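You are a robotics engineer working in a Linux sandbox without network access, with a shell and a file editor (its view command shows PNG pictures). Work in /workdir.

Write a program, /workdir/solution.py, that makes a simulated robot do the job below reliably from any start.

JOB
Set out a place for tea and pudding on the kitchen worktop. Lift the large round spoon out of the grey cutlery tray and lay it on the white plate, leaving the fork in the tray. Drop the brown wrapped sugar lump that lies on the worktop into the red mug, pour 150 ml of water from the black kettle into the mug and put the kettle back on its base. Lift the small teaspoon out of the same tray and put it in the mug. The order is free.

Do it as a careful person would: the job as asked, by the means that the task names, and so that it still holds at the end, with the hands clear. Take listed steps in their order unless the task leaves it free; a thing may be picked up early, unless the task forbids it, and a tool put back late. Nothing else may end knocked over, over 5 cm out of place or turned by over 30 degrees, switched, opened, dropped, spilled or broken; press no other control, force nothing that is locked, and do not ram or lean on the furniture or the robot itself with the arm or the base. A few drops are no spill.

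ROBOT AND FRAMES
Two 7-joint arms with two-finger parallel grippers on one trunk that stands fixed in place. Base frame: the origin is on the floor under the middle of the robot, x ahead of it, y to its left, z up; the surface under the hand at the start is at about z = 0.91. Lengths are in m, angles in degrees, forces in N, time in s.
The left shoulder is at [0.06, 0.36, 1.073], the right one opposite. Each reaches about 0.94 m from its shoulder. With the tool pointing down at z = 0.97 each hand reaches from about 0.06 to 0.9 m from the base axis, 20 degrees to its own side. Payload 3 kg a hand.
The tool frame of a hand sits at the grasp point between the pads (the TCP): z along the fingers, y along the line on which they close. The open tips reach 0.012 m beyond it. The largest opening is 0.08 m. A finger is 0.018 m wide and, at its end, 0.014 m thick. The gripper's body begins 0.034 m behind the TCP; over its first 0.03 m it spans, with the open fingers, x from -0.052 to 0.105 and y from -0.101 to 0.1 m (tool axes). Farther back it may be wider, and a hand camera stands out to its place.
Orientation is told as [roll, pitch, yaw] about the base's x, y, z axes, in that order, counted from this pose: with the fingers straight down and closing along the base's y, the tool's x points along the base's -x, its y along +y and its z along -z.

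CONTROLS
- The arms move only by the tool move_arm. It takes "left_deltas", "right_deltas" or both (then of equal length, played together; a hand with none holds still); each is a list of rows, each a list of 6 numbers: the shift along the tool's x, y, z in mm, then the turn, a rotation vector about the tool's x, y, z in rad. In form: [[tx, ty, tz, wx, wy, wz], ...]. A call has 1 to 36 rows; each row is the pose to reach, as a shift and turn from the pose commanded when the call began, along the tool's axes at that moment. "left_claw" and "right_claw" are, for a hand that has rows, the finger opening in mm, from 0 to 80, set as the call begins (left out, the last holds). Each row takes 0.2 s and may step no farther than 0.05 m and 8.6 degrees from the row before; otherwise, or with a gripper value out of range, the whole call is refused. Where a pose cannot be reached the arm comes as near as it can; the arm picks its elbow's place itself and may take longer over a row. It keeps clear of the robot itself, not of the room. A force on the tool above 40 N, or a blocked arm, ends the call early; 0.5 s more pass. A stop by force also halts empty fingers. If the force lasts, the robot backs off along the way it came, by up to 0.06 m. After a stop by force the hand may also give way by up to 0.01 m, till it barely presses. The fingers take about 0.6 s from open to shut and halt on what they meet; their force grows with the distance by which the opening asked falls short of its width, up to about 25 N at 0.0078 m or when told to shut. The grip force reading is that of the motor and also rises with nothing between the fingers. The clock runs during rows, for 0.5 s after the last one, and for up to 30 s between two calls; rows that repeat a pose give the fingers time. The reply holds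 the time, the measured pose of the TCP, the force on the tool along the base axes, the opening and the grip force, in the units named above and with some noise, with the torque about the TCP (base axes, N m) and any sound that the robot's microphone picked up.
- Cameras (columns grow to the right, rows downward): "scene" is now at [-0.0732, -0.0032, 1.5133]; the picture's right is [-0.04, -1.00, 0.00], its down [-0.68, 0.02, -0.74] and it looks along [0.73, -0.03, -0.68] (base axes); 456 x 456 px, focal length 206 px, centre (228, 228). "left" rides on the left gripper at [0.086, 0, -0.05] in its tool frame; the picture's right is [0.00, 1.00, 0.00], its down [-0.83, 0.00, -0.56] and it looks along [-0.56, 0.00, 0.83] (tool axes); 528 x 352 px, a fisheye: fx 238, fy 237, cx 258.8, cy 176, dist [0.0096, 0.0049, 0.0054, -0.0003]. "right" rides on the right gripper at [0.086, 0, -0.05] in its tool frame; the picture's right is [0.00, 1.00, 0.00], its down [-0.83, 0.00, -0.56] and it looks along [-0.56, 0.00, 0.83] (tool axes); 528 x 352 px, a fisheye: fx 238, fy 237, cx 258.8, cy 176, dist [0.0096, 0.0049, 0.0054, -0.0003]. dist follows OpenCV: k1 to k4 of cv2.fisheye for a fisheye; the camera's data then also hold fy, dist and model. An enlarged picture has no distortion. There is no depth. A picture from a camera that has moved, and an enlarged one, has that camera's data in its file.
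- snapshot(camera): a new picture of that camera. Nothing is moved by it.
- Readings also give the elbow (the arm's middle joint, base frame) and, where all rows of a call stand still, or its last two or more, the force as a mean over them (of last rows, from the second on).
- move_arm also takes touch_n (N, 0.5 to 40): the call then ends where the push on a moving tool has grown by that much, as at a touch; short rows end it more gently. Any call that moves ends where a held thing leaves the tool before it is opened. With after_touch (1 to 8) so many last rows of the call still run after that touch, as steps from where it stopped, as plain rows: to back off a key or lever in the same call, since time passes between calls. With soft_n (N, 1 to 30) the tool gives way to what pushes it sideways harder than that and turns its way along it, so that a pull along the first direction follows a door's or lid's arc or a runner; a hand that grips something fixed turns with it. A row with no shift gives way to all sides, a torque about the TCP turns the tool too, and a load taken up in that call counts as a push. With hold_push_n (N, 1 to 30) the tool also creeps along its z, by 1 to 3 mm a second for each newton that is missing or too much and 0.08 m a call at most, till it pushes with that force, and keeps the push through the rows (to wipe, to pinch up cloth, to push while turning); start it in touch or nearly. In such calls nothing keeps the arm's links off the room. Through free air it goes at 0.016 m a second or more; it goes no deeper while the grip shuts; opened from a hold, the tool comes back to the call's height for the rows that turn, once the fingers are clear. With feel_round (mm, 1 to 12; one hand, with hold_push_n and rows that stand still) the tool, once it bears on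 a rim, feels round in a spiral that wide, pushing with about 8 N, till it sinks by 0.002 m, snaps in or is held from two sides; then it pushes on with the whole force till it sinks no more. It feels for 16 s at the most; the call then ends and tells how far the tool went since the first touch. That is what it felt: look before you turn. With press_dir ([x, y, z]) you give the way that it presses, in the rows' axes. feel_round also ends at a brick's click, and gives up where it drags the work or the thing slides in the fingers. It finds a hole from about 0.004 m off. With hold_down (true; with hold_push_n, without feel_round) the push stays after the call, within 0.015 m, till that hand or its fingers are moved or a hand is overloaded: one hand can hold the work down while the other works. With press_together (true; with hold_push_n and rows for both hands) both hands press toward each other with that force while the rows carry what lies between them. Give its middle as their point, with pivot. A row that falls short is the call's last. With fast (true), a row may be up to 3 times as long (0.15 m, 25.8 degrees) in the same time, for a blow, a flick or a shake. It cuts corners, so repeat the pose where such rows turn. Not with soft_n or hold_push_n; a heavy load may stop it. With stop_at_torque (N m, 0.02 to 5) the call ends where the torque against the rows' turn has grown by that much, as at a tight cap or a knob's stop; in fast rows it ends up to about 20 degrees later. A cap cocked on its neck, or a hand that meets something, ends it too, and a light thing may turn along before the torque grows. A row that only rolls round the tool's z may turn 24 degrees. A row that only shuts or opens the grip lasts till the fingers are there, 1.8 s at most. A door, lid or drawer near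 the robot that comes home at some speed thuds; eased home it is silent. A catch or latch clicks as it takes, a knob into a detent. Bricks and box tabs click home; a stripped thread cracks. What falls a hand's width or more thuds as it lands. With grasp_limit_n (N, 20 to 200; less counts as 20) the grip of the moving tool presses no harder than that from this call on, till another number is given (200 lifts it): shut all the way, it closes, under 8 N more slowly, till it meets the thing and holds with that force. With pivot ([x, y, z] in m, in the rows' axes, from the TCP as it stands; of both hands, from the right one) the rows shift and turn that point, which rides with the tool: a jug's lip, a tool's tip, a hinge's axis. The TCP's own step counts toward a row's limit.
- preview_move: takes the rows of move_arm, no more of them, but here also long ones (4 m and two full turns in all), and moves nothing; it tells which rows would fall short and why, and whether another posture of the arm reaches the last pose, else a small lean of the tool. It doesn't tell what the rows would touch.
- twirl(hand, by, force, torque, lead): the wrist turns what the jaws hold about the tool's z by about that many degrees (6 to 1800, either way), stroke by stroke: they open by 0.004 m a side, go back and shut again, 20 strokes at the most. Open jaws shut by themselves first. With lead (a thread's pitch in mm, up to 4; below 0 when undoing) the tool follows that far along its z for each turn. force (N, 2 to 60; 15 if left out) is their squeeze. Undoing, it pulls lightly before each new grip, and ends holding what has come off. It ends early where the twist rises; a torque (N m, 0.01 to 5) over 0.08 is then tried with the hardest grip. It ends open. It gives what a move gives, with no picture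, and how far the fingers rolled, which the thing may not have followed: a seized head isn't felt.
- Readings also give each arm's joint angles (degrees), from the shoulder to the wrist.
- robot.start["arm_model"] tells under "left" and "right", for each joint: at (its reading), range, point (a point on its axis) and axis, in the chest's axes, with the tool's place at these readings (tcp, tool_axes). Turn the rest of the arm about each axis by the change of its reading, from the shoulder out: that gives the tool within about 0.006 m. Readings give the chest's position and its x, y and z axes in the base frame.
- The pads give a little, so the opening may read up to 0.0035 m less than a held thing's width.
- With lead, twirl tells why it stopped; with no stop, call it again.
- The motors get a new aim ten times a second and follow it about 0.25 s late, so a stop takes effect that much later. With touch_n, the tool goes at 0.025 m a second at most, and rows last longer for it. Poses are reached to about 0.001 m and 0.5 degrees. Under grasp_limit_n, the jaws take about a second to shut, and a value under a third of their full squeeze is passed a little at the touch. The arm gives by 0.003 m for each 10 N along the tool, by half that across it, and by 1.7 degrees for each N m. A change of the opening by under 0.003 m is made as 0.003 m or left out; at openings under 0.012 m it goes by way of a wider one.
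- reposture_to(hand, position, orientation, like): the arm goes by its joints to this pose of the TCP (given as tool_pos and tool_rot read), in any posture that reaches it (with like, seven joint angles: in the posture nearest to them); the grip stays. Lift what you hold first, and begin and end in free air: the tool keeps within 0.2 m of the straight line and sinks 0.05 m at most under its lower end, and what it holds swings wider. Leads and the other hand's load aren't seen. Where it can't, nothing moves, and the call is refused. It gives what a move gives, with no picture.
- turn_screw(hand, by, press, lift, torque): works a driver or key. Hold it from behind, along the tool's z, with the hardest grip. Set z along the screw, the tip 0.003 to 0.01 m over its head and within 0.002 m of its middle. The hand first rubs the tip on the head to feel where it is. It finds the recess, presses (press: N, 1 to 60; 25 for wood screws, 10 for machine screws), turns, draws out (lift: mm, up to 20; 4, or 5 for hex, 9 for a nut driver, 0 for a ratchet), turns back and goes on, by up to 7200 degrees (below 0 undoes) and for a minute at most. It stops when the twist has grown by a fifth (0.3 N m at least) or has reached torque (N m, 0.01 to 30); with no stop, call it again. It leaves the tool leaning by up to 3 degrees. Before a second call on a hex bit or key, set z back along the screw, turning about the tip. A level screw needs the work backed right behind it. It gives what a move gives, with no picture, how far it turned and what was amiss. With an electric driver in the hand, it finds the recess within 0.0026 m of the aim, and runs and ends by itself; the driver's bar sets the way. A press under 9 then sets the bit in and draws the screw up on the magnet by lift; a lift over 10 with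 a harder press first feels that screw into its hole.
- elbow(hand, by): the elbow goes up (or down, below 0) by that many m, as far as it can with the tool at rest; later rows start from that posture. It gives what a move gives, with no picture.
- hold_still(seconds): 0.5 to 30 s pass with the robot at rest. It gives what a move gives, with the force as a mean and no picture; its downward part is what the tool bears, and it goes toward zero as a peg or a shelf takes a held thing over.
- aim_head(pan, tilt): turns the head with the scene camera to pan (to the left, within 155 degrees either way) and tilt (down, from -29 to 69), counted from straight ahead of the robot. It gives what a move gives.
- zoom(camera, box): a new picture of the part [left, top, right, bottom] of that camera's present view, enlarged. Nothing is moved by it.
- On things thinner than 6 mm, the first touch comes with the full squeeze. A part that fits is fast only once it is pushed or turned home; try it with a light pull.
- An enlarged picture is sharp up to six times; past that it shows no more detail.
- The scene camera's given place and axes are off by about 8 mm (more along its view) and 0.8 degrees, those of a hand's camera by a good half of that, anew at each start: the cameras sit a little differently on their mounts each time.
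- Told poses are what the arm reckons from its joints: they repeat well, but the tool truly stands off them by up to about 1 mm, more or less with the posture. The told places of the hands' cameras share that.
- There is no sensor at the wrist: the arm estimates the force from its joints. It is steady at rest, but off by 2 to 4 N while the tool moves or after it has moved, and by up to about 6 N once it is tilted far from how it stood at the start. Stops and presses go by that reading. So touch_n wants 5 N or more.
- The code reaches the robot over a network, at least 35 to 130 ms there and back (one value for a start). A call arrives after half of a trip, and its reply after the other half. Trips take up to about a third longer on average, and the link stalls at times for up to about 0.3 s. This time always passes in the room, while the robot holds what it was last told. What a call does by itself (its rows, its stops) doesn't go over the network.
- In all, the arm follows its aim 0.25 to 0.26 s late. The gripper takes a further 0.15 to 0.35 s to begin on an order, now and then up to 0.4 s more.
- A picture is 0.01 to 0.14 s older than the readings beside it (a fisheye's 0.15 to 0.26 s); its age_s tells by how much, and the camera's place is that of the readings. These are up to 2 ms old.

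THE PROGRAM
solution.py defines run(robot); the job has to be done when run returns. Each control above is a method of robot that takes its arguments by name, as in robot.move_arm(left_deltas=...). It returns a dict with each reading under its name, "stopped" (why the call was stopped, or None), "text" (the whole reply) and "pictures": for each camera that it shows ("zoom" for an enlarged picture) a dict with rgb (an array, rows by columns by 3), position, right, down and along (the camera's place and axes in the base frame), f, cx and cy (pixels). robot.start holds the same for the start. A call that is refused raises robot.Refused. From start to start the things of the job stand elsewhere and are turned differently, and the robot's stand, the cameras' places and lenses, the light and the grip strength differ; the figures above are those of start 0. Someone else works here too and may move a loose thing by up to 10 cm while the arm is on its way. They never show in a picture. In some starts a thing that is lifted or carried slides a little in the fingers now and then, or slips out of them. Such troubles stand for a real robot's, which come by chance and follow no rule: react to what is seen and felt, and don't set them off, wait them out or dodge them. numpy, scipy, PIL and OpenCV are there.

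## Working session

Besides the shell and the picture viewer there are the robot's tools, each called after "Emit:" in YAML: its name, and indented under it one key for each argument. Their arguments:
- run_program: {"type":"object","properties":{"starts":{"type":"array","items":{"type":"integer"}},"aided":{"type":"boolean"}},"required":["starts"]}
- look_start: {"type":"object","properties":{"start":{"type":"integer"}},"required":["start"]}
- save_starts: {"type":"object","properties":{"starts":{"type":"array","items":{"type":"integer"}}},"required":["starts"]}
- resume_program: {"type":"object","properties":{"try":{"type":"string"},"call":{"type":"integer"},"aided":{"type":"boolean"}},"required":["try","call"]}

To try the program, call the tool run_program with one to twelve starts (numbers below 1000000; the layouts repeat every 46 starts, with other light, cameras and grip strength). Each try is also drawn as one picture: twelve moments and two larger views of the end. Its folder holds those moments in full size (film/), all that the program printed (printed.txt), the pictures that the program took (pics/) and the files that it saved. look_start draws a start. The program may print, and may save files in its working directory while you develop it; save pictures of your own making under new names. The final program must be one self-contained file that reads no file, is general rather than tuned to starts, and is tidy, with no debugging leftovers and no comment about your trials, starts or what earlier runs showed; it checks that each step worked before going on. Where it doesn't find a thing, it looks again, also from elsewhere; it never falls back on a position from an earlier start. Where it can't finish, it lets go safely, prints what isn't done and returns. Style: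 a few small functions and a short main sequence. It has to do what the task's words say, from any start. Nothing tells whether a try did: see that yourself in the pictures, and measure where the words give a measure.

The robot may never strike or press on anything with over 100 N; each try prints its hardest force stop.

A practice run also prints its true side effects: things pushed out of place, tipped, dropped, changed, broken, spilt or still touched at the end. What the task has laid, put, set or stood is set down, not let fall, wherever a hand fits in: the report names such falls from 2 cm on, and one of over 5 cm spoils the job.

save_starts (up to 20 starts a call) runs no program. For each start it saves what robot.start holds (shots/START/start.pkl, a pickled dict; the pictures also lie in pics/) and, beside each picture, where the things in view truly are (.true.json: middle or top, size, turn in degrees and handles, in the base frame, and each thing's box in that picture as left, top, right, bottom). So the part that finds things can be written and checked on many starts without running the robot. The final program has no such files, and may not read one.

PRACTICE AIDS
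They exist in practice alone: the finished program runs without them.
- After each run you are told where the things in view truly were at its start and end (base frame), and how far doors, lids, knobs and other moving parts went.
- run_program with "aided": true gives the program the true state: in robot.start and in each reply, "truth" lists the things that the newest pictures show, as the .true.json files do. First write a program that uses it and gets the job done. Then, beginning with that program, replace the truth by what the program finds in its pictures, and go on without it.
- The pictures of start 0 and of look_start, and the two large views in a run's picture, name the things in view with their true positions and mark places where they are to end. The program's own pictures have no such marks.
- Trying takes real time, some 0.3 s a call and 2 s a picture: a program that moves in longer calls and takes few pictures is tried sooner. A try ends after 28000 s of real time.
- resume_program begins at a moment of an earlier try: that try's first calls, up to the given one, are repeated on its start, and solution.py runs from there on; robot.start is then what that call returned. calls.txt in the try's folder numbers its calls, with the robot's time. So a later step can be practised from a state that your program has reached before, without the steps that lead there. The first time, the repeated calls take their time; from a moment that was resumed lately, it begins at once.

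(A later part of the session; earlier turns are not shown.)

```bash
cd /workdir && cat src/a_*.py src/b_*.py
```

```text
import warnings
from collections import namedtuple

import cv2
import numpy as np
from numpy.linalg import inv
from scipy import ndimage
from scipy.interpolate import PchipInterpolator
from scipy.spatial.transform import Rotation

warnings.filterwarnings('ignore', 'Gimbal lock')

RNG = np.random.default_rng(0)
TOP = 0.91                                       # height of the worktop
RIM = 0.092                                      # height of the mug

# Obstacles as boxes (x from, to, y from, to, z from, to, rounding of the upright edges) in the frame of what is named first.
# The room's origin lies under the worktop's back right corner, with x into the wall and y to the left.
BULK = {'room worktop': [(-0.61, 1, -2, 3, 0, TOP, 0)],
        'room walls': [(0, 1, -2, 3, 0, 3, 0), (-3, 1, 1.43, 3, 0, 3, 0)],
        'room cabinet': [(-0.595, 1, -2, 0, 0, 3, 0), (-0.635, 0, -2, -0.035, 0, 3, 0)],
        'room cupboards': [(-0.355, 1, -2, 3, 1.375, 3, 0), (-0.39, 0, 0.47, 0.5, 1.385, 1.62, 0), (-0.39, 0, 0.99, 1.14, 1.385, 1.62, 0)],
        'room tap': [(-0.3, 1, 0.95, 3, 0, 1.25, 0)],
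        'head': [(-0.1, -0.1, 0, 0, 0, 1.65, 0.12)],
        'mug': [(0, 0, 0, 0, -1, 0.092, 0.04), (0.04, 0.072, 0, 0, -1, 0.08, 0.007)],
        'plate': [(0, 0, 0, 0, -1, 0.024, 0.095)],
        'handle': [(0.03, 0.055, 0, 0, 0.09, 0.117, 0.006)],          # the teaspoon's, where it stands out of the mug
        'sugar': [(-0.017, 0.017, -0.011, 0.011, -1, 0.022, 0)],
        'tray': [(-0.113, 0.113, y, y, -1, 0.03, 0.002) for y in (-0.106, 0, 0.106)]
        + [(x, x, -0.106, 0.106, -1, 0.03, 0.002) for x in (-0.113, 0.113)],
        'base': [(0, 0, 0, 0, -1, 0, 0.087)],
        'kettle': [(0, 0, 0, 0, -1, 0.15, 0.075), (0, 0, 0, 0, -1, 0.215, 0.058), (-0.01, -0.01, 0, 0, -1, 0.238, 0.013),
                   (0.054, 0.054, -0.093, -0.093, -1, 0.03, 0.02)],
        'kettle handle': [(0.05, 0.12, 0, 0, -1, 0.205, 0.012)]}

# The gripper as balls (x, y, z, radius) in the tool frame: palm, body, side box, camera, its arm, flange.
GRIPPER = ([(0, y, -0.056, 0.023) for y in np.linspace(-0.08, 0.08, 7)]
           + [(0, y, -0.085, 0.029) for y in np.linspace(-0.075, 0.075, 5)]
           + [(-0.036, 0, -0.055, 0.024), (0.092, 0, -0.063, 0.022), (0.055, 0, -0.078, 0.012), (0, 0, -0.13, 0.048)])


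# Poses of the tool, one array of candidates for each stop, and the loads (points in the tool frame) taken on at some stops.
Path = namedtuple('Path', 'poses cost loads', defaults=(0, {}))


class Failed(Exception):
    """A step did not work."""


def search(score, low, high, count=200, rounds=20, first=1000):
    """Evolves values between low and high toward the highest score. Gives the best values and their score."""
    values = RNG.uniform(low, high, (first, len(low)))
    elite, scores = values[:0], []
    for _ in range(rounds):
        scores = np.concatenate([scores, *map(score, np.array_split(values, len(values) // 400 + 1))])
        order = np.argsort(-scores)[:count // 5]
        elite, scores = np.vstack([elite, values])[order], scores[order]
        a, b, c = elite[RNG.integers(len(elite), size=(3, count))]
        values = np.clip(a + RNG.uniform(0.05, 0.8, (count, 1)) * (b - c), low, high)
    return elite[0], scores[0]


# ---------------------------------------------------------------- poses (4 x 4 matrices, or arrays of them)

def frame(rotation, position):
    shape = np.broadcast_shapes(np.shape(rotation)[:-2], np.shape(position)[:-1])
    pose = np.zeros(shape + (4, 4))
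    pose[..., :3, :3], pose[..., :3, 3], pose[..., 3, 3] = rotation, position, 1
    return pose


def shift(x=0, y=0, z=0):
    return frame(np.eye(3), np.stack(np.broadcast_arrays(x, y, z), -1))


def turn(axis, degrees):
    angles = np.reshape(degrees, (-1, 1)).astype(float)
    return frame(Rotation.from_euler(axis, angles, degrees=True).as_matrix().reshape(np.shape(degrees) + (3, 3)), np.zeros(3))


def tool(heading, lean=0, spin=0):
    """The fingers lean from straight down toward a heading; with spin 0 the camera trails, with 180 it leads."""
    return turn('z', heading) @ turn('y', 180 - np.asarray(lean)) @ turn('z', spin)


def place(pose, points):
    return np.asarray(points) @ np.swapaxes(pose[..., :3, :3], -1, -2) + pose[..., None, :3, 3]


def spot(pose):
    return pose[..., :3, 3]


def heading_of(pose):
    return np.degrees(np.arctan2(pose[..., 1, 0], pose[..., 0, 0]))


def wrap(degrees):
    return (degrees + 180) % 360 - 180


def rotvec(a, b):
    """The turn from pose a to pose b, about the base's axes."""
    change = b[..., :3, :3] @ np.swapaxes(a[..., :3, :3], -1, -2)
    return Rotation.from_matrix(change.reshape(-1, 3, 3)).as_rotvec().reshape(change.shape[:-1])


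def blend(a, b, share):
    part = rotvec(a, b) * share
    change = Rotation.from_rotvec(part.reshape(-1, 3)).as_matrix().reshape(part.shape + (3,))
    return frame(change @ a[..., :3, :3], spot(a) + (spot(b) - spot(a)) * share)


def between(a, b, steps):
    return [blend(a, b, (i + 1) / steps) for i in range(steps)]


# ---------------------------------------------------------------- free space

def beyond(a, b):
    """Signed distance from a corner, from the distances beyond its two faces."""
    return np.sqrt(np.maximum(a, 0) ** 2 + np.maximum(b, 0) ** 2) + np.minimum(np.maximum(a, b), 0)


def distance(poses, points, but=()):
    """From points to the nearest of the obstacles whose poses are known."""
    columns = np.float32(points.reshape(-1, 3).T)
    gaps = [np.ones_like(columns[0])]
    for name, boxes in BULK.items():
        pose = poses.get(name.split()[0])
        if pose is not None and not name.startswith(tuple(but)):
            x, y, z = np.float32(pose[:3, :3].T) @ (columns - np.float32(pose[:3, 3:]))
            for x0, x1, y0, y1, z0, z1, rounding in boxes:
                aside = beyond(np.maximum(x0 - x, x - x1), np.maximum(y0 - y, y - y1))
                gaps.append(beyond(aside - rounding, np.maximum(z0 - z, z - z1)))
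    return np.min(gaps, 0).reshape(points.shape[:-1])


def least_gap(a, b, reach):
    """Between two sets of balls whose radii add up to reach."""
    a, b = np.float32(a), np.float32(b)
    squares = np.einsum('...i,...i', a, a)[..., None] + np.einsum('...i,...i', b, b)[..., None, :] - 2 * a @ np.swapaxes(b, -1, -2)
    return (np.sqrt(np.abs(squares)) - np.float32(reach)).reshape(*a.shape[:-2], -1).min(-1)


def fingers(opening):
    """Points of the fingers at an opening (mm), a little short of their tips so that these may touch what a thing lies on."""
    half = opening / 2000
    return np.array([(x, side * (half + y), z) for side in (-1, 1) for x, y, z in (
        (0, 0.003, 0.002), (-0.005, 0.012, 0.002), (0.005, 0.012, 0.002), (0, 0.024, -0.026))])


# ---------------------------------------------------------------- an arm

class Arm:
    """One arm: its kinematics, a model of its bulk, and moves that are checked against the free space."""

    def __init__(self, robot, hand, poses, readings):
        self.robot, self.hand, self.poses, self.readings = robot, hand, poses, readings
        self.other, self.rest, self.parked = None, self.q, True
        self.load = fingers(80)                  # points of the fingers and of what they hold, in the tool frame
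        self.trail = None                        # the poses passed since the fingers shut
        model, chest = robot.start['arm_model'][hand], np.array(robot.start['chest position'])
        self.at = np.array(model['at'])
        self.low, self.high = np.array(model['range']).T
        self.low[:2] = -80, -58                  # beyond these, the elbow comes too near the trunk
        self.points = p = np.array(model['point']) + chest
        self.axes = np.array(model['axis']) / np.linalg.norm(model['axis'], axis=1)[:, None]
        self.skew = np.cross(np.eye(3), self.axes[:, None])
        self.tcp = frame(Rotation.from_matrix(np.transpose(model['tool_axes'])).as_matrix(), model['tcp'] + chest)
        side = 1 if hand == 'right' else -1
        ahead, across, down = self.axes[4] * side, self.axes[5] * side, self.tcp[:3, 2]
        offset = p[6] - p[5] - down * ((p[6] - p[5]) @ down)
        balls = [(0, p[1] - (0, 0, z), 0.085) for z in (0, 0.12, 0.24)]
        balls += [(2, p[1] + (p[2] - p[1]) * t, 0.06) for t in (0.35, 0.6, 0.8)]
        balls += [(3, p[3] + self.axes[3] * t, 0.058) for t in (-0.055, 0, 0.055)]
        balls += [(4, p[4] - ahead * t + across * u, r) for t, u, r in (
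            (0.33, 0, 0.057), (0.27, 0, 0.057), (0.21, 0, 0.057), (0.15, 0.055, 0.05), (0.08, 0.08, 0.046), (0, 0.075, 0.057))]
        balls += [(5, p[4] + offset * t - down * u, 0.054) for t, u in ((0, 0), (0.5, 0.01), (1, 0.03), (1, -0.025))]
        balls += [(6, place(self.tcp, [ball[:3]])[0], ball[3]) for ball in GRIPPER + [(0, -0.06 * side, -0.125, 0.032)]]
        self.link, self.centres, self.radii = (np.array(column) for column in zip(*balls))

    def read(self, name):
        return np.array(self.readings[f'{self.hand}_{name}'])

    @property
    def q(self):
        return self.read('joint angles')

    @property
    def pose(self):
        rotation = Rotation.from_euler('xyz', self.read('tool_rot'), degrees=True).as_matrix()
        return frame(rotation, self.read('tool_pos')) @ tool(0)

    # kinematics, for any array of postures

    def links(self, q):
        angle = np.radians(q - self.at)[..., None, None]
        rotation = np.eye(3) + np.sin(angle) * self.skew + (1 - np.cos(angle)) * (self.skew @ self.skew)
        links = frame(rotation, self.points - (rotation @ self.points[..., None])[..., 0])
        for i in range(1, 7):
            links[..., i, :, :] = links[..., i - 1, :, :] @ links[..., i, :, :]
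        return links

    def forward(self, q):
        return self.links(q)[..., 6, :, :] @ self.tcp

    def balls(self, q):
        links = self.links(q)
        return np.concatenate([place(links[..., i, :, :], self.centres[self.link == i]) for i in range(7)], -2)

    def solve(self, pose, q, rounds):
        """Damped least-motion steps toward the pose, as the arm itself takes them. Gives the posture and its miss."""
        for _ in range(rounds):
            links = self.links(q)
            now = links[..., 6, :, :] @ self.tcp
            axes = (links[..., :3, :3] @ self.axes[..., None])[..., 0]
            points = (links[..., :3, :3] @ self.points[..., None])[..., 0] + spot(links)
            miss = np.concatenate([spot(pose) - spot(now), 0.3 * rotvec(now, pose)], -1)
            jacobian = np.concatenate([np.cross(axes, spot(now)[..., None, :] - points), 0.3 * axes], -1)
            square = np.swapaxes(jacobian, -1, -2) @ jacobian + 4e-4 * np.eye(6)
            step = np.degrees(jacobian @ np.linalg.solve(square, miss[..., None]))[..., 0]
            q = np.clip(q + step / np.maximum(1, np.abs(step).max(-1, keepdims=True) / 20), self.low, self.high)
        return q, np.linalg.norm(miss, axis=-1)

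    def clearance(self, q, load, but=()):
        """The least gaps of the arm (to the room, the things, the parked other arm and its own upper part) and of its load."""
        balls = self.balls(q)
        moving, far, near = np.sum(self.link < 2), np.sum(self.link < 6), np.sum(self.link < 4)
        room = (distance(self.poses, balls[..., moving:, :], but) - self.radii[moving:]).min(-1)
        other = least_gap(balls, self.other.balls(self.other.rest), self.radii[:, None] + self.other.radii)
        own = least_gap(balls[..., far:, :], balls[..., :near, :], self.radii[far:, None] + self.radii[:near])
        return np.minimum(room, np.minimum(other - 0.045, own - 0.02)), distance(self.poses, place(self.forward(q), load), but).min(-1)

    def rate(self, path, q, but, leeway):
        """Plays candidate paths through. The merit grows with clearance and joint slack, and is below 0 where they fail."""
        ease, fault, travel, load = [], 0, 0, self.load
        for i, pose in enumerate(path.poses):
            last, (q, miss), load = q, self.solve(pose, q, 4), path.loads.get(i, load)
            slack = np.minimum(q - self.low, self.high - q - (0, 0, 0, 3, 0, 0, 0)).min(-1) / 1000
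            margins = np.stack([*self.clearance(q, load, but), slack], -1)
            ease.append(np.minimum(margins, (0.04, 0.02, 0.02)))
            fault = np.maximum.reduce(np.broadcast_arrays(fault, 0.004 - margins.min(-1), miss - 0.002))
            travel = travel + np.linalg.norm(q - last, axis=-1)
        merit = 1 + 5 * (np.min(ease, 0) + np.mean(ease, 0) / 2).sum(-1) - path.cost - travel * 1e-4 - 50 * fault
        return np.where(fault > leeway, -fault, merit)

    def plan(self, path, bounds=(), onward=False, but=(), effort=1):
        """Searches a family of paths, begun in any elbow-up posture or onward from the present one.
        Gives the merit, the path's values and its first posture."""
        postures = [self.q] * 2 if onward else [(-60, -40, -110, 30, -155, -20, -200), (130, 70, 110, 160, 155, 120, 110)]
        low, high = np.hstack([np.reshape(bounds, (-1, 2)).T, postures])

        def score(values):
            candidates = path(*values.T[:-7])
            q = values[:, -7:]
            if not onward:
                q[:] = self.solve(candidates.poses[0], q, 16)[0]
            return self.rate(candidates, q, but, 0.004 * onward) - np.linalg.norm(q - self.q, axis=1) * 2.5e-4

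        found, merit = search(score, low, high, 100, int(7 * effort), int(400 * effort))
        return merit, found[:-7], found[-7:]

    # moves

    def note(self, reply):
        self.readings.update(reply)
        return reply['stopped']

    def move(self, *poses, step=0.03, swing=6, rest=0, **options):
        """Straight moves through the poses, in rows no longer than step (m) and swing (degrees). Tells of a stop."""
        rows = [self.pose]
        for pose in poses:
            size = max(np.linalg.norm(spot(pose) - spot(rows[-1])) / step, np.degrees(np.linalg.norm(rotvec(rows[-1], pose))) / swing)
            rows += between(rows[-1], pose, max(1, int(np.ceil(size))))
        rows = rows[1:] + rows[-1:] * rest
        for part in np.array_split(rows, -(-len(rows) // 36)):
            start = self.pose
            local = inv(start) @ part
            options[f'{self.hand}_deltas'] = np.hstack([1000 * spot(local), rotvec(np.eye(4), local)]).tolist()
            stopped = self.note(self.robot.move_arm(**options))
            if self.trail is not None:
                self.trail += [start, *part[:np.linalg.norm(part - self.pose, axis=(1, 2)).argmin()]]
            if stopped:
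                return stopped

    def go(self, *poses, **options):
        stopped = self.move(*poses, **options)
        if stopped:
            raise Failed(stopped)

    def touch(self, pose):
        """Feels its way to a pose, and eases off where it meets something. Tells whether it did."""
        stopped = self.move(pose, step=0.0015, swing=1, touch_n=6)
        if stopped:
< truncated lines 296-318 >
...          index = np.linalg.norm(postures[:, None] - tips, axis=2).argmin(1)
            return [tree[i] for i in index], tips[index]

        if shortest and free(*ends, 0.035):
            return [goal]
        trees = [[(end,)] for end in ends]
        for count, room in enumerate(np.linspace(0.035, 0.012, 200)):
            tree, aims = trees[count % 2], RNG.uniform(low, high, (30, 7))
            ways, tips = nearest(tree, aims)
            steps = tips + (aims - tips) * RNG.uniform(8, 45, (30, 1)) / np.linalg.norm(aims - tips, axis=1, keepdims=True)
            steps = np.clip(steps, self.low, self.high)
            grown = np.flatnonzero(free(tips, steps, room))
            tree += [(*ways[i], steps[i]) for i in grown]
            others, tips = nearest(trees[1 - count % 2], steps)
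            for i in sorted(grown, key=lambda i: np.linalg.norm(steps[i] - tips[i]))[:3]:
                if free(steps[i], tips[i], room):
                    way, stops = np.array([*ways[i], steps[i], *others[i][::-1]])[::(-1) ** count], []
                    while len(way) > 1:
                        way = way[max(1, np.flatnonzero(free(way[0], way, room) & shortest).max(initial=0)):]
                        stops.append(way[0])
                    return stops
        raise Failed(f'the {self.hand} arm finds no free way')

    def travel(self, goal):
        """Goes to a posture by the joints, in legs short enough for the arm to keep to the planned line."""
        self.other.park()
        self.parked = False
        for attempt in range(5):
            try:
                for stop in self.route(goal, attempt < 2):
                    for q in np.linspace(self.q, stop, 2 + int(np.abs(stop - self.q).max() // (30 if attempt else 70)))[1:]:
                        pose = self.forward(q) @ tool(0)
                        angles = Rotation.from_matrix(pose[:3, :3]).as_euler('xyz', degrees=True)
                        stopped = self.note(self.robot.reposture_to(hand=self.hand, position=spot(pose).tolist(),
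                                                                    orientation=angles.tolist(), like=q.tolist()))
                        if stopped:
                            raise Failed(stopped)
                return
            except self.robot.Refused:
                continue
        raise Failed(f'the {self.hand} arm refuses its way')

    def park(self):
        if not self.parked:
            self.travel(self.rest)
            self.parked = True

    def clear_out(self):
        """Draws back from the cupboards, and goes to rest beside the trunk, out of the other arm's way and the head's view."""
        self.go(shift(*self.poses['room'][:3, :2] @ (-0.07, 0.025)) @ self.pose, step=0.02)
        side = 1 if self.hand == 'left' else -1
        _, _, rest = self.plan(lambda x, y, z, heading: Path([shift(x, side * y, z) @ tool(heading)], (x - y + 0.5) / 4),
                               [(0.25, 0.4), (0.25, 0.55), (1.2, 1.3), (-40, 40)])
        self.travel(rest)
        self.rest, self.parked = rest, True


# ---------------------------------------------------------------- shapes: points with outward normals

def joined(*shapes):
    return tuple(np.concatenate(parts) for parts in zip(*shapes))


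def moved(pose, shape):
    return place(pose, shape[0]), shape[1] @ pose[:3, :3].T


def edge(a, b, normal, count=8):
    share = (np.arange(count)[:, None] + 0.5) / count
    return np.array(a) + np.subtract(b, a) * share, np.tile(np.array(normal, float), (count, 1))


def ring(radius, z, side=1):
    normals = turn('z', np.arange(0, 360, 8))[:, :3, 0]
    return normals * radius + (0, 0, z), normals * side


def oblong(x, y, z):
    sides = joined(edge((x, -y, z), (x, y, z), (1, 0, 0)), edge((-x, y, z), (x, y, z), (0, 1, 0)))
    return joined(sides, moved(turn('z', 180), sides))


def curve(knots, spacing=2.5):
    """A smooth line through (x, z) knots given in mm, with its outside on the right."""
    way = np.cumsum(np.linalg.norm(np.diff(knots, axis=0, prepend=knots[:1]), axis=1))
    line, steps = PchipInterpolator(way, knots), np.arange(0, way[-1], spacing)
    (x, z), (dx, dz) = line(steps).T / 1000, line(steps, 1).T
    return np.stack([x, 0 * x, z], -1), np.stack([dz, 0 * x, -dx], -1) / np.hypot(dx, dz)[:, None]


def lathe(x, profile):
    outline = curve(profile)
    return joined(*[moved(shift(x / 1000) @ pose, outline) for pose in turn('z', np.arange(0, 360, 4))])


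def tube(radius, knots):
    line, across = curve(knots)
    normals = [np.cos(angle) * across + (0, np.sin(angle), 0) for angle in np.radians(np.arange(0, 360, 4))]
    return joined(*[(line + radius / 1000 * normal, normal) for normal in normals])


def cutlery(end, neck, head):
    """The outline of a piece of cutlery that lies along x, from the places (m) of its handle's end and neck, and its head."""
    sides = [edge((end, side * 0.0056, 0), (neck, side * 0.0037, 0), (0, side, 0), 10) for side in (-1, 1)]
    return moved(shift(z=0.004), joined(head, *sides, edge((end, -0.004, 0), (end, 0.004, 0), (-1, 0, 0), 6)))


def bowl(middle, length, width):
    around, radii = turn('z', np.arange(-150, 151, 12))[:, :3, 0], np.array([length / 2, width / 2, 1])
    return around * radii + (middle, 0, 0), around / radii / np.linalg.norm(around / radii, axis=1)[:, None]


TINES = joined(*[edge((a, side * b, 0), (c, side * d, 0), (x, side * y, 0), 4) for side in (-1, 1) for a, b, c, d, x, y in (
    (0.031, 0.004, 0.044, 0.0113, -0.5, 0.87), (0.045, 0.0115, 0.085, 0.0108, 0, 1), (0.059, 0, 0.059, 0.009, 1, 0))])

JUG = joined(lathe(0, [(74.3, 20), (71.9, 75), (68.5, 136), (61, 166), (52.3, 189), (41.4, 203.4)]),
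             lathe(0, [(40.7, 205.8), (42.7, 207.8), (40, 210.3), (30, 212.9), (17, 215.2), (0, 217.9)]))
KNOB = lathe(-10, [(4.9, 219), (4.9, 223.9), (10.2, 227.7), (11.9, 231.2), (8, 235.4), (0, 236.2)])
HANDLE = tube(10.8, [(52, 193.7), (80, 193), (98.3, 187), (109.8, 173), (112, 156), (117.7, 90), (114.7, 66.5), (102, 52), (80, 40)])

# How a thing looks: the feature that is higher inside its outline than outside, the shape, whether that is a
# solid's surface or a fixed outline, how far (m) to both sides it is read, and the least score that counts as seen.
Model = namedtuple('Model', 'feature shape solid depth least')
MODELS = {
    'pads': Model('dark', joined(*[edge((0.009, side * 0.048, -0.0052), end, normal) for side in (-1, 1) for end, normal in (
        ((0.009, side * 0.048, 0.011), (0, side, 0)), ((-0.009, side * 0.048, -0.0052), (0, 0, -1)))]), False, 0.002, 0.6),
    'room': Model('dark', joined(edge((0, 0.01, TOP), (0, 0.75, TOP), (1, 0, 0), 40),
                                 edge((-0.58, 0, TOP), (-0.02, 0, TOP), (0, -1, 0), 40),
                                 edge((-0.61, 0.01, TOP - 0.03), (-0.61, 0.9, TOP - 0.03), (-1, 0, -1), 20)), False, 0.008, 0.2),
    'tray': Model('light', oblong(0.115, 0.1075, 0.03), False, 0.008, 0.4),
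    'plate': Model('light', ring(0.094, 0.021), False, 0.006, 0.55),
    'mug': Model('red', joined(ring(0.0356, RIM, -1), ring(0.0397, RIM), *[
        edge((0.047, side * 0.006, 0.07), (0.075, side * 0.006, 0.06), (0, side, 0)) for side in (-1, 1)]), False, 0.003, 0.38),
    'mug body': Model('red', lathe(0, [(30, 0), (39, 4), (39, 50), (39, 90)]), True, 0.012, 0.3),
    'mug inside': Model('light', ring(0.0356, RIM), False, 0.003, 0.4),
    'sugar': Model('brown', oblong(0.017, 0.011, 0.009), False, 0.005, 0.45),
    'spoon': Model('colour', cutlery(-0.094, 0.035, bowl(0.0655, 0.061, 0.037)), False, 0.003, 0.68),
    'teaspoon': Model('colour', cutlery(-0.0635, 0.025, bowl(0.046, 0.042, 0.025)), False, 0.003, 0.74),
    'fork': Model('colour', cutlery(-0.094, 0.031, TINES), False, 0.003, 0.68),
    'kettle': Model('colour', joined(JUG, KNOB, HANDLE), True, 0.002, 0.5),
    'kettle body': Model('dark', JUG, True, 0.006, 0.3),
}


# ---------------------------------------------------------------- pictures

class Picture:
    """A picture with its camera, and the colour features that tell the things apart."""

    def __init__(self, data, correction=np.eye(4)):
        axes = Rotation.from_matrix(np.transpose([data['right'], data['down'], data['along']])).as_matrix()
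        self.camera = frame(axes, data['position']) @ correction
        self.focus, self.centre = np.float32([data['f'], data.get('fy', data['f'])]), np.float32([data['cx'], data['cy']])
        self.dist = np.float32([*data['dist'][::-1], 1]) if data.get('model') == 'fisheye' else None
        self.rgb = cv2.GaussianBlur(np.float32(data['rgb']), (0, 0), 0.7)
        r, g, b = np.moveaxis(np.log(self.rgb + 12), -1, 0)
        red, yellow = (tint - np.median(tint[g < 5]) for tint in (r - g, g - b))
        brown = np.clip(12 * np.minimum(red - 0.06, yellow), 0, 2) * (ndimage.maximum_filter(red, 7) < 0.6)
        self.features = {'light': 2 * g, 'dark': -3 * g, 'red': np.clip(4 * red - 0.8, 0, 2), 'brown': brown,
                         'colour': np.stack([3 * g, 12 * (r - b), 12 * (g - b)], -1)}

    def project(self, points):
        x, y, z = np.tensordot(np.float32(self.camera[:3, :3]), np.float32(points - spot(self.camera)), (0, -1))
        aside = np.sqrt(x * x + y * y) + 1e-9
        angle = np.arctan2(aside, z)
        radius = np.tan(np.minimum(angle, 1.5)) if self.dist is None else angle * np.polyval(self.dist, angle ** 2)
        return np.stack([centre + focus * radius / aside * way for centre, focus, way in zip(self.centre, self.focus, (x, y))], -1)

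    def sample(self, image, points):
        """The image's values at a table of points of the room; NaN out of view."""
        return cv2.remap(image, self.project(points), None, cv2.INTER_LINEAR, borderValue=(np.nan,) * 4)

    def detail(self, blur):
        colour = self.features['colour'] * np.float32([1, 0.5, 0.5])
        return cv2.GaussianBlur(colour, (0, 0), blur) - cv2.GaussianBlur(colour, (0, 0), 5 + 2.5 * blur)

    def hide(self, feature, points):
        cv2.fillPoly(self.features[feature], [np.int32(self.project(points))], (np.nan,) * 3)

    def outline(self, model, pose):
        """A model's outline; for a solid, the points at which the camera's rays graze it."""
        points, normals = model.shape
        if not model.solid:
            return points, normals
        rays = points - spot(inv(pose) @ self.camera)
        away = np.linalg.norm(rays, axis=1)
        grazing = np.flatnonzero(np.abs((rays * normals).sum(1)) < 0.035 * away)
        pixels = self.project(place(pose, points[grazing]))
        kept = grazing[np.unique(pixels // (np.ptp(pixels, axis=0).max() / 90), axis=0, return_index=True)[1]]
        return points[kept], normals[kept] * away[kept, None] * 1000 / self.focus[0]

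    def skin(self, model, pose):
        """Evenly spread points of a solid's near side, with a fringe round its outline."""
        edge, outward = self.outline(model, pose)
        points = np.vstack([model.shape[0], edge + 0.002 * outward, edge + 0.004 * outward])
        points = points[np.argsort(np.linalg.norm(points - spot(inv(pose) @ self.camera), axis=1))]
        return points[np.unique(self.project(place(pose, points)) // 3, axis=0, return_index=True)[1]]

    def contrast(self, feature, outline, poses, depth):
        """For each pose of an outline, how clearly (up to 1) the feature drops across it."""
        points, normals = outline
        offsets = np.array([1, 0.4, 0.15])[:, None, None] * depth * normals
        inner, outer = (self.sample(self.features[feature], place(poses, (points + side * offsets).reshape(-1, 3))) for side in (-1, 1))
        step = inner - outer if inner.ndim == 2 else np.sqrt((inner - outer) ** 2 @ np.float32([1, 1, 1]))
        return np.nan_to_num(step / (0.7 + np.abs(step))).mean(1)


def varied(values):
    """Poses from rows of a shift along x, y, z (m) and turns about z, y, x (degrees)."""
    return frame(Rotation.from_euler('ZYX', values[:, 3:], degrees=True).as_matrix(), values[:, :3])


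def adjust(score, pose, reach, about=np.eye(4), first=600, rounds=22):
    """The pose within reach (as for varied, about a point of the thing) that scores best, and its score."""
    reach = np.pad(np.array(reach, float), (0, 6 - len(reach)))
    values, merit = search(lambda values: score(pose @ about @ varied(values) @ inv(about)), -reach, reach, 150, rounds, first)
    return pose @ about @ varied(values[None])[0] @ inv(about), merit


def fit(pictures, name, pose, reach, depth=None, **options):
    """Adjusts a model's pose until its outline matches the pictures."""
    model = MODELS[name]
    outlines = [picture.outline(model, pose) for picture in pictures]

    def score(poses):
        return np.mean([picture.contrast(model.feature, outline, poses, depth or model.depth)
                        for picture, outline in zip(pictures, outlines)], 0)

    return adjust(score, pose, reach, **options)


def best(findings):
    return max(findings, key=lambda found: found[1])


def scan(picture, name, pose, reach, step):
    """Tries a flat outline at every step within reach (x, y) of a pose and at every turn, on a view from above.
    Gives the pose whose outline runs best along the picture's edges, and a score that is 1 at best."""
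    model = MODELS[name]
    points, normals = model.shape
    margin = int(np.linalg.norm(points[:, :2], axis=1).max() / step) + 2
    nx, ny = (int(side / step) for side in reach)
    x, y = np.mgrid[-nx - margin:nx + margin + 1, -ny - margin:ny + margin + 1] * step
    plan = picture.sample(picture.features[model.feature], place(pose, np.stack([x, y, 0 * x + np.median(points[:, 2])], -1)))
    slope = sum(unit * ndimage.gaussian_filter(np.atleast_3d(plan), (1, 1, 0), order) for unit, order in ((1, (1, 0, 0)), (1j, (0, 1, 0))))
    power = plan.ndim - 1                        # the slopes of a colour are squared, since their sign tells nothing
    field = np.nan_to_num((-slope) ** power).sum(-1)
    field = np.complex64(field / (np.abs(field) + 0.1 ** power))
    found = []
    for angle in np.linspace(0, 360, 4 * margin, endpoint=False):
        spots, across = moved(turn('z', angle), model.shape)
        cells, weights = np.int32(np.round(spots[:, :2] / step)) + margin, np.complex64((across @ (1, -1j, 0)) ** power)
        scores = sum(field[i:i + 2 * nx + 1, j:j + 2 * ny + 1] * weight for (i, j), weight in zip(cells, weights)).real / len(cells)
        i, j = np.unravel_index(scores.argmax(), scores.shape)
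        found.append((scores[i, j], (i - nx) * step, (j - ny) * step, angle))
    merit, x, y, angle = max(found)
    return pose @ shift(x, y) @ turn('z', angle), merit


def correction(data, name, pose, reach):
    """How a camera truly sits on its mount, from where it shows a model whose pose is known."""
    picture = Picture(data)
    seen, _ = fit([picture], name, pose, reach, about=inv(pose) @ picture.camera, first=4000)
    return inv(picture.camera) @ pose @ inv(seen) @ picture.camera
```

```bash
cd /workdir && sed -n 280,312p src/a_motion.py; cat src/c_kitchen.py
```

```text
            options[f'{self.hand}_deltas'] = np.hstack([1000 * spot(local), rotvec(np.eye(4), local)]).tolist()
            stopped = self.note(self.robot.move_arm(**options))
            if self.trail is not None:
                self.trail += [start, *part[:np.linalg.norm(part - self.pose, axis=(1, 2)).argmin()]]
            if stopped:
                return stopped

    def go(self, *poses, **options):
        stopped = self.move(*poses, **options)
        if stopped:
            raise Failed(stopped)

    def touch(self, pose):
        """Feels its way to a pose, and eases off where it meets something. Tells whether it did."""
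        stopped = self.move(pose, step=0.0015, swing=1, touch_n=6)
        if stopped:
            self.go(shift(z=0.0008) @ self.pose)
        return bool(stopped)

    def grip(self, opening):
        """Sets the fingers (mm) and gives the width that they reach (m)."""
        self.note(self.robot.move_arm(**{f'{self.hand}_deltas': [[0] * 6] * 3, f'{self.hand}_claw': float(opening)}))
        self.load, self.trail = fingers(opening), None if opening else []
        return self.read('width')

    def route(self, goal, shortest):
        """Postures that lead to the goal with room to spare: a tree of ways grows from each end until the two meet."""
        ends = np.array([self.q, goal])
        gaps = np.minimum(*self.clearance(ends, self.load)) - 0.006
        low, high = np.maximum(ends.min(0) - 70, self.low + 8), np.minimum(ends.max(0) + 70, self.high - 8)

        def free(a, b, room):
            q = np.linspace(a, b, 4 + int(np.abs(b - a).max() / 3), axis=-2)


# ---------------------------------------------------------------- the kitchen as the robot knows it

CAMERA = shift(0.086, 0, -0.05) @ turn('y', -26)         # a hand's camera in the tool frame; z is the middle of its free view
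SEAT = 0.926                                             # height of the kettle's underside on its base
LEVELS = dict.fromkeys(('spoon', 'teaspoon'), (0.913, 0.921, 0.93, 0.94))


def apart(a, b):
    return np.linalg.norm((spot(a) - spot(b))[..., :2], axis=-1)


def viewing(point, heading, lean, spin, away):
    """The tool's pose at which its camera looks at a point."""
    return shift(*point) @ tool(heading, lean, spin) @ shift(z=-away) @ inv(CAMERA)


def locate(picture, name, point, reach):
    """Where a close picture shows a thing near a point, and how clearly."""
    pose, score = best(scan(picture, name, shift(*point[:2], z), (reach, reach), 0.0015) for z in LEVELS.get(name, [TOP]))
    if name == 'spoon' and MODELS[name].least < score < scan(picture, 'fork', pose, (0.01, 0.01), 0.0015)[1]:
        picture.hide('colour', place(pose @ shift(0.06), ring(0.035, 0)[0]))
        return locate(picture, name, point, reach)
    return fit([picture], name, pose, (0.003, 0.003, 0.006 * (name in LEVELS), 5))[0], score


def locate_kettle(pictures, points):
    """Where pictures show the standing kettle near one of the points, and how clearly."""
    rough = [fit(pictures, 'kettle body', shift(x, y, SEAT), (0.12, 0.12), depth=0.012)[0] for x, y, _ in points]
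    body, _ = best(fit(pictures, 'kettle body', pose, (0.025, 0.025), first=100) for pose in rough)
    turned = body @ turn('z', np.arange(0, 360, 10))
    pose, _ = best(fit(pictures, 'kettle', pose, (0.01, 0.01, 0, 5), first=150, rounds=5) for pose in turned)
    return fit(pictures, 'kettle', pose, (0.005, 0.005, 0, 6))


class Kitchen:
    """Keeps the poses of the room and the things up to date from pictures, and picks the arm for a move."""

    def __init__(self, robot):
        self.robot, self.readings, self.poses = robot, dict(robot.start), {'head': np.eye(4)}
        self.volume = 0                          # of the water in the mug (ml)
        left, right = self.arms = [Arm(robot, hand, self.poses, self.readings) for hand in ('left', 'right')]
        left.other, right.other = right, left
        self.corrections = {'scene': np.eye(4)}
        for arm in self.arms:
            self.corrections[arm.hand] = correction(robot.start['pictures'][arm.hand], 'pads', arm.pose, (0.012, 0.012, 0.014, 1.5))

    def get_ready(self):
        """Finds the room, sends the arms to rest and sets the head's camera true. Tells whether it has."""
        hands = [self.photo(arm.hand) for arm in self.arms]
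        room, _ = fit([self.photo('scene')], 'room', shift(1), (0.4, 0.8, 0, 70), depth=0.066, first=20000)
        room, _ = fit(hands, 'room', room, (0.07, 0.07, 0, 4), depth=0.03)
        self.poses['room'], score = fit(hands, 'room', room, (0.015, 0.015, 0, 1.5))
        if score < MODELS['room'].least:
            raise Failed('the worktop is not seen')
        for arm in self.arms:
            arm.clear_out()
        self.corrections['scene'] = correction(self.snapshot('scene'), 'room', self.poses['room'], (0, 0, 0, 2, 2, 2))
        return True

    def snapshot(self, camera):
        self.readings.update(self.robot.hold_still(seconds=0.5))
        return self.robot.snapshot(camera=camera)['pictures'][camera]

    def photo(self, camera, points=None):
        """A picture taken at rest; with points, enlarged to the part that shows them."""
        picture = Picture(self.snapshot(camera), self.corrections[camera])
        if points is None:
            return picture
        pixels, size = picture.project(points), picture.rgb.shape[1::-1]
        box = np.clip([pixels.min(0) - 8, pixels.max(0) + 8], [(0, 0), (30, 30)], [np.subtract(size, 30), size])
        return Picture(self.robot.zoom(camera=camera, box=box.ravel().astype(int).tolist())['pictures']['zoom'], self.corrections[camera])

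    def park(self):
        for arm in self.arms:
            arm.park()

    def survey(self):
        """Parks the arms and finds the things roughly, with the head. A closer measure is kept as long as it agrees."""
        self.park()
        room = self.poses['room']
        picture = self.photo('scene', place(room, [(x, y, z) for x in (-0.61, 0) for y in (0, 0.85) for z in (TOP, TOP + 0.2)]))
        middle, reach = room @ shift(-0.3, 0.45, TOP), (0.3, 0.45)
        found = {name: scan(picture, name, middle, reach, 0.0025) for name in ('plate', 'tray', 'sugar')}
        found['mug'] = scan(picture, 'mug inside', fit([picture], 'mug body', middle, reach, first=6000)[0], (0.08, 0.08), 0.003)
        if 'kettle' not in self.poses:
            found['kettle'] = locate_kettle([picture], place(room, [(x, y, 0) for x in (-0.45, -0.21) for y in (0.15, 0.35, 0.55, 0.75)]))
        for name, (pose, score) in found.items():
            if score > MODELS[name].least and (name not in self.poses or apart(pose, self.poses[name]) > 0.025):
                self.poses[name] = pose

    def sees(self, picture, name, near=None, reach=0.13):
        """Measures a thing in a close picture, near a point or its last place. Tells whether it is there."""
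        pose, score = locate(picture, name, spot(self.poses[name]) if near is None else near, reach)
        if score > MODELS[name].least:
            self.poses[name] = pose
        return score > MODELS[name].least

    def stays(self, picture, name):
        """Tells whether a thing is still in its place. It may be partly hidden, and glare may wash the sugar's colour out."""
        if name == 'mug' and spot(picture.camera)[2] < TOP + RIM + 0.06:
            return fit([picture], 'mug body', self.poses[name], (0.005, 0.005), 0.005)[1] > 0.37
        here, anywhere = (locate(picture, name, spot(self.poses[name]), reach)[1] for reach in (0.009, 0.12))
        return here > max(0.15, anywhere - 0.15) or name == 'sugar' and anywhere < MODELS[name].least

    def choose(self, task, path, bounds, but=(), effort=2, busy=None):
        """Plans a family of paths for both arms, or onward for the busy one, and tries harder while the best is poor.
        Gives its values, its first posture and its arm."""
        plans = []
        for more in (1, 2, 4):
            plans += [(arm, *arm.plan(path, bounds, arm is busy, but, effort * more)) for arm in ([busy] if busy else self.arms)]
            arm, merit, values, q = best(plans)
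            if merit > 1.2:
                break
        if merit < 0:
            raise Failed(f'no arm can {task}')
        return values, q, arm

    def view(self, point, headings=(-180, 180), leans=(0, 30), aways=(0.2, 0.26), wish=0):
        """Brings a hand's camera before a point, looking as nearly along the wished heading as it can. Gives its picture."""
        ahead = heading_of(self.poses['room'])

        def path(heading, lean, spin, away):
            return Path([viewing(point, ahead + heading, lean, spin, away)], lean / 500 + np.abs(heading - wish) * (wish != 0) / 200)

        _, q, arm = self.choose('get a view', path, [headings, leans, (-180, 180), aways], effort=0.6)
        arm.travel(q)
        return self.photo(arm.hand)

    def find(self, name, hint=None):
        """Looks closely at where a thing (or the one that hints at it) was last seen, then all over the worktop. Gives the picture."""
        known = [spot(self.poses[thing]) for thing in (name, hint) if thing in self.poses]
        sweep = place(self.poses['room'], [(x, y, TOP) for x in (-0.49, -0.3) for y in (0.14, 0.38, 0.62)])
        for point in [*known, *sweep]:
            try:
                picture = self.view(point + (0, 0, 0.07 * (name == 'mug')))
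            except Failed:
                continue
            if self.sees(picture, name, point, 0.15):
                if hint in self.poses:
                    self.sees(picture, hint, reach=0.022)
                return picture
        raise Failed(f'the {name} is nowhere to be seen')
```

```bash
cd /workdir && cat src/d_job.py
```

```text
# ---------------------------------------------------------------- taking and bringing

BOW = [(-0.12, 0.12), (-0.12, 0.12)]                     # how far a carry may stray from the straight line


def hop(start, goal, bow):
    """Poses that lead from the start to the goal along a bowed line."""
    return [shift(*np.multiply(bow, np.sin(np.pi * share))) @ blend(start, goal, share) for share in np.linspace(0, 1, 8)]


def on_tips(lean):
    """The tool's pose over a point that its fingertips just touch."""
    return shift(z=0.0114 * np.cos(np.radians(lean)) + 0.009 * np.abs(np.sin(np.radians(lean)))) @ tool(0, lean)


# How to handle a thing. grasp(*values) gives the tool's pose in the thing's frame and a cost; delivery(start, grasp, *values)
# gives the way to a stop with a view of the target, the rest of the way and a cost. Each has the bounds of its values.
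Handling = namedtuple('Handling', 'name target opening widths hull grasp grasp_bounds delivery delivery_bounds')


def carrying(how, start, grasp, values):
    way, rest, cost = how.delivery(start, grasp, *values)
    detour = sum(np.linalg.norm(spot(b) - spot(a), axis=-1) for a, b in zip(way, way[1:])) - apart(way[0], way[-1])
    hull = place(inv(grasp), how.hull)
    loads = {0: np.concatenate([hull, np.broadcast_to(fingers(0), hull.shape[:-2] + fingers(0).shape)], -2), len(way): fingers(0)}
    return Path(way + rest + [rest[-1] @ shift(z=-0.1)], cost + detour / 2, loads)


def passable(kitchen, how):
    """What is no obstacle to the handling of a thing: itself, and the plate if it lies there."""
    poses = kitchen.poses
    return [how.name] + ['plate'] * int('plate' in poses and apart(poses['plate'], poses[how.name]) < 0.085)


def take(kitchen, how):
    """Grips a thing in a way that lets the same arm deliver it. Gives that arm and the tool's pose in the thing's frame."""
    def path(*values):
        grasp, cost = how.grasp(*values[:len(how.grasp_bounds)])
        start = kitchen.poses[how.name] @ grasp
        onward = carrying(how, start, grasp, values[len(how.grasp_bounds):])
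        loads = {0: fingers(how.opening), **{stop + 3: load for stop, load in onward.loads.items()}}
        return Path([start @ shift(z=-0.1), start @ shift(z=-0.035), start] + onward.poses, cost + onward.cost, loads)

    values, q, arm = kitchen.choose(f'handle the {how.name}', path, how.grasp_bounds + how.delivery_bounds, passable(kitchen, how))
    *approach, start = path(*values).poses[:3]
    arm.travel(q)
    arm.grip(how.opening)
    for pose in approach:
        arm.go(pose, step=0.015)
        if not kitchen.stays(kitchen.photo(arm.hand), how.name):
            raise Failed(f'the {how.name} has been moved')
    arm.touch(start)
    if not how.widths[0] < arm.grip(0) < how.widths[1]:
        raise Failed(f'the fingers missed the {how.name}')
    return arm, inv(kitchen.poses[how.name]) @ arm.pose


def bring(kitchen, how, arm, grasp):
    """Carries the held thing until the target is seen where the plan expects it. Gives the rest of the way."""
    for _ in range(4):
        values, *_ = kitchen.choose(f'carry the {how.name} on', lambda *values: carrying(how, arm.pose, grasp, values),
                                    how.delivery_bounds, passable(kitchen, how), 1, arm)
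        way, rest, _ = how.delivery(arm.pose, grasp, *values)
        arm.go(*way, step=0.02)
        if arm.read('width') < how.widths[0]:
            raise Failed(f'the {how.name} has slipped out')
        picture = kitchen.photo(arm.hand)
        if how.target is None or kitchen.stays(picture, how.target):
            return rest
        if not kitchen.sees(picture, how.target):
            break
    raise Failed(f'the {how.target} has been moved')


def release(arm, opening, back=0.1):
    arm.grip(opening)
    arm.go(arm.pose @ shift(z=-back), step=0.012)


# ---------------------------------------------------------------- sugar and spoons

def drop_sugar(kitchen):
    def grasp(heading, lean, ahead):
        askew = (heading + 45) % 90 - 45
        pose = turn('z', heading) @ shift(ahead, 0, 0.001) @ on_tips(lean)
        return pose, (askew / 70) ** 2 + (lean / 80) ** 2 + 12 * np.abs(ahead)

    def delivery(start, grasp, heading, lean, *bow):
        over = shift(*spot(kitchen.poses['mug'])) @ shift(z=RIM + 0.018) @ tool(heading, lean)
        return hop(shift(z=0.035) @ start, over @ shift(z=-0.06), bow), [over], 0

    how = Handling('sugar', 'mug', 60, (0.008, 0.042), np.array([(0, 0, 0.008)]),
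                   grasp, [(-180, 180), (-32, 32), (-0.016, 0.016)], delivery, [(-180, 180), (-20, 10), *BOW, (0, 0.06)])
    kitchen.find('sugar')
    arm, held = take(kitchen, how)
    arm.go(*bring(kitchen, how, arm, held), step=0.015)
    release(arm, 45)
    del kitchen.poses['sugar']


def sugar_in_mug(kitchen):
    """Looks into the mug, and tells whether a part of its inside is browner than the rest."""
    picture = kitchen.find('mug')
    mouth = np.array([ring(radius, RIM)[0] for radius in np.arange(0.002, 0.029, 0.002)])
    r, g, _ = np.moveaxis(picture.sample(picture.rgb + 1, place(kitchen.poses['mug'], mouth)), -1, 0)
    most, usual = np.nanpercentile(np.log(r / g), (97, 50))
    log('brown', most - usual)
    return most - usual > 0.075


def free_handle(kitchen, name, along):
    """Where a spoon's handle lies too near a wall for a finger to go between, the shut fingertips draw it away."""
    handle = kitchen.poses[name] @ shift(along)
    right, left = distance(kitchen.poses, place(handle, [(0, -0.002, 0.01), (0, 0.002, 0.01)]), ['room worktop', 'plate'])
    if min(right, left) > 0.026 or abs(left - right) < 0.002:
        return

    def path(flip, aside):
        down = handle @ shift(0, aside * np.sign(left - right)) @ tool(90 * np.sign(flip)) @ shift(z=-0.012)
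        drawn = shift(*handle[:3, 1] * np.sign(left - right) * (0.035 - min(right, left))) @ down
        return Path([shift(z=0.05) @ down, down, drawn, shift(z=0.05) @ drawn], 10 * aside, {0: fingers(0)})

    values, q, arm = kitchen.choose(f'free the {name}', path, [(-1, 1), (0, 0.007)])
    _, down, drawn, above = path(*values).poses
    arm.travel(q)
    arm.grip(0)
    arm.touch(shift(z=-0.004) @ down)
    arm.go(shift(*spot(drawn) - spot(down)) @ arm.pose, step=0.003, hold_push_n=4)
    arm.go(above)
    arm.grip(28)
    kitchen.find(name, 'tray')


def lay_spoon(kitchen):
    """Carries the spoon low and lengthwise, so that it spans the gap between the tray and the plate."""
    def grasp(along, aside, lean, flip):
        pose = shift(along, aside, -0.006) @ on_tips(lean) @ turn('z', 180 * (flip > 0))
        return pose, (lean / 40) ** 2 + 8 * np.abs(along - 0.015) + 15 * np.abs(aside)

    def delivery(start, grasp, heading, *bow):
        laid = shift(*spot(kitchen.poses['plate'])) @ turn('z', heading) @ shift(-0.012, 0, 0.016) @ turn('y', 4) @ grasp
        lifted, course = shift(z=0.041) @ start, spot(laid) - spot(start)
        turning = between(lifted, frame(laid[..., :3, :3], spot(lifted)), 4)
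        askew = np.sin(np.radians(heading) - np.arctan2(course[..., 1], course[..., 0]))
        return [lifted, *turning[:-1], *hop(turning[-1], shift(z=0.033) @ laid, bow)], [shift(z=0.016) @ laid], 0.2 * askew ** 2

    how = Handling('spoon', 'plate', 36, (0.002, 0.016), np.array([(x, 0, 0.006) for x in np.linspace(-0.094, 0.096, 9)]),
                   grasp, [(-0.06, 0.022), (-0.01, 0.01), (-10, 10), (-1, 1)], delivery, [(-180, 180), *BOW])
    kitchen.find('spoon', 'tray')
    free_handle(kitchen, 'spoon', 0)
    arm, held = take(kitchen, how)
    arm.go(*bring(kitchen, how, arm, held), step=0.01)
    arm.touch(shift(z=-0.02) @ arm.pose)
    release(arm, 36)


def spoon_on_plate(kitchen):
    picture = kitchen.find('plate')
    spoon, score = locate(picture, 'spoon', spot(kitchen.poses['plate']), 0.04)
    log('on plate', score, apart(spoon, kitchen.poses['plate']))
    return score > 0.55 and apart(spoon, kitchen.poses['plate']) < 0.037


def stand_teaspoon(kitchen):
    """Stands the teaspoon in the mug, with its handle away from where the fingers pinch the rim."""
    poses = kitchen.poses

    def grasp(along, aside, lean):
        return shift(along, aside, -0.006) @ on_tips(lean) @ turn('z', 180), 8 * np.abs(along + 0.042) + 15 * np.abs(aside) - lean / 200

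    def delivery(start, grasp, heading, pitch, *bow):
        mug = shift(*spot(poses['mug'])) @ turn('z', heading)

        def tip_at(ahead, height, pitch):
            return mug @ shift(ahead, 0, height) @ turn('y', pitch) @ shift(-0.067) @ grasp

        rest = [tip_at(0.03, RIM + 0.03, 45), tip_at(0.005, RIM + 0.02, pitch), tip_at(0.01, 0.06, pitch), tip_at(0.015, 0.022, pitch)]
        crowding = np.maximum(0.05 - apart(mug @ shift(-0.037), poses.get('pinch', np.eye(4))), 0)
        return hop(shift(z=0.045) @ start, tip_at(0.075, RIM + 0.05, 15), bow), rest, 8 * crowding

    how = Handling('teaspoon', 'mug', 28, (0.002, 0.016), np.array([(x, 0, 0.006) for x in np.linspace(-0.063, 0.067, 7)]),
                   grasp, [(-0.054, -0.03), (-0.007, 0.007), (0, 25)], delivery, [(-180, 180), (70, 85), *BOW, (0, 0.06)])
    kitchen.find('teaspoon', 'tray')
    free_handle(kitchen, 'teaspoon', -0.04)
    arm, held = take(kitchen, how)
    arm.go(*bring(kitchen, how, arm, held), step=0.012, swing=4)
    arm.touch(shift(z=-0.012) @ arm.pose)
    release(arm, 28)


def teaspoon_in_mug(kitchen):
    """Looks at the mug from above, and tells whether the teaspoon's handle hides a part of the red rim."""
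    picture, mug = kitchen.find('mug'), kitchen.poses['mug']
    rim = place(mug @ turn('z', np.arange(0, 360, 2)), [(radius, 0, RIM) for radius in (0.036, 0.0375, 0.039)])
    red = ndimage.uniform_filter1d(picture.sample(picture.features['red'], rim).max(1), 4, mode='wrap')
    log('rim', red.min(), np.median(red), red.argmin() * 2)
    if red.min() < 0.2 * np.median(red):
        kitchen.poses['handle'] = mug @ turn('z', 2 * red.argmin())
        return True


# ---------------------------------------------------------------- the mug

def move_mug(kitchen):
    """Pinches the mug by its rim and carries it, just clear of the worktop and unturned, to its goal."""
    poses = kitchen.poses

    def grasp(azimuth, lean, flip):
        pose = turn('z', azimuth) @ shift(0.037, 0, RIM - 0.008) @ tool(90 * np.sign(flip), lean)
        hand = np.array(GRIPPER + [(0, y, -0.015, 0.015) for y in (-0.025, 0.025)])
        gaps = distance(riding, place(poses['mug'] @ pose, hand[:, :3])) - hand[:, 3]
        return pose, (lean / 80) ** 2 + 60 * np.maximum(0.012 - gaps.min(-1), 0)

    def delivery(start, grasp, x, y, *bow):
        down = shift(x, y) @ frame(poses['mug'][:3, :3], spot(poses['goal'])) @ grasp
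        return hop(shift(z=0.006) @ start, shift(z=0.006) @ down, bow), [down], 4 * np.hypot(x, y)

    hull = np.concatenate([ring(0.025, 0.012)[0][::5], [(0.072, 0, 0.03)]])
    how = Handling('mug', None, 30, (0.001, 0.012), hull, grasp, [(45, 315), (-55, 55), (-1, 1)], delivery, [(-0.02, 0.02)] * 2 + BOW)
    riding = {'handle': poses.pop('handle', None)}
    arm, held = take(kitchen, how)
    poses.setdefault('home', poses['mug'])
    arm.touch(shift(z=-0.002) @ bring(kitchen, how, arm, held)[0])
    poses['mug'], poses['pinch'] = arm.pose @ inv(held), arm.pose
    release(arm, 30)


def mug_at_goal(kitchen):
    teaspoon_in_mug(kitchen)
    return apart(kitchen.poses['mug'], kitchen.poses.get('goal', np.eye(4))) < 0.036


def fetch_mug(kitchen):
    """Brings the mug to a free place near the front of the worktop, between the two arms."""
    poses = kitchen.poses
    kitchen.find('mug')
    x, y = np.mgrid[-0.55:-0.38:0.005, 0.1:0.4:0.005].reshape(2, -1)
    places = frame(poses['mug'][:3, :3], spot(poses['room'] @ shift(x, y, TOP)))
    free = distance(poses, place(places, [(0, 0, 0.01), (0.04, 0, 0.01)]), ['room worktop', 'mug', 'handle']).min(1)
    poses['goal'] = places[np.argmax(5 * np.minimum(free, 0.07) - np.hypot(x + 0.5, y - 0.3))]
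    if apart(poses['mug'], poses['goal']) > 0.036:
        move_mug(kitchen)
        if not mug_at_goal(kitchen):
            raise Failed('the mug has not come along')


def return_mug(kitchen):
    poses = kitchen.poses
    teaspoon_in_mug(kitchen)
    poses['goal'] = poses.get('home', poses['mug'])
    if apart(poses['mug'], poses['goal']) > 0.02:
        move_mug(kitchen)
```

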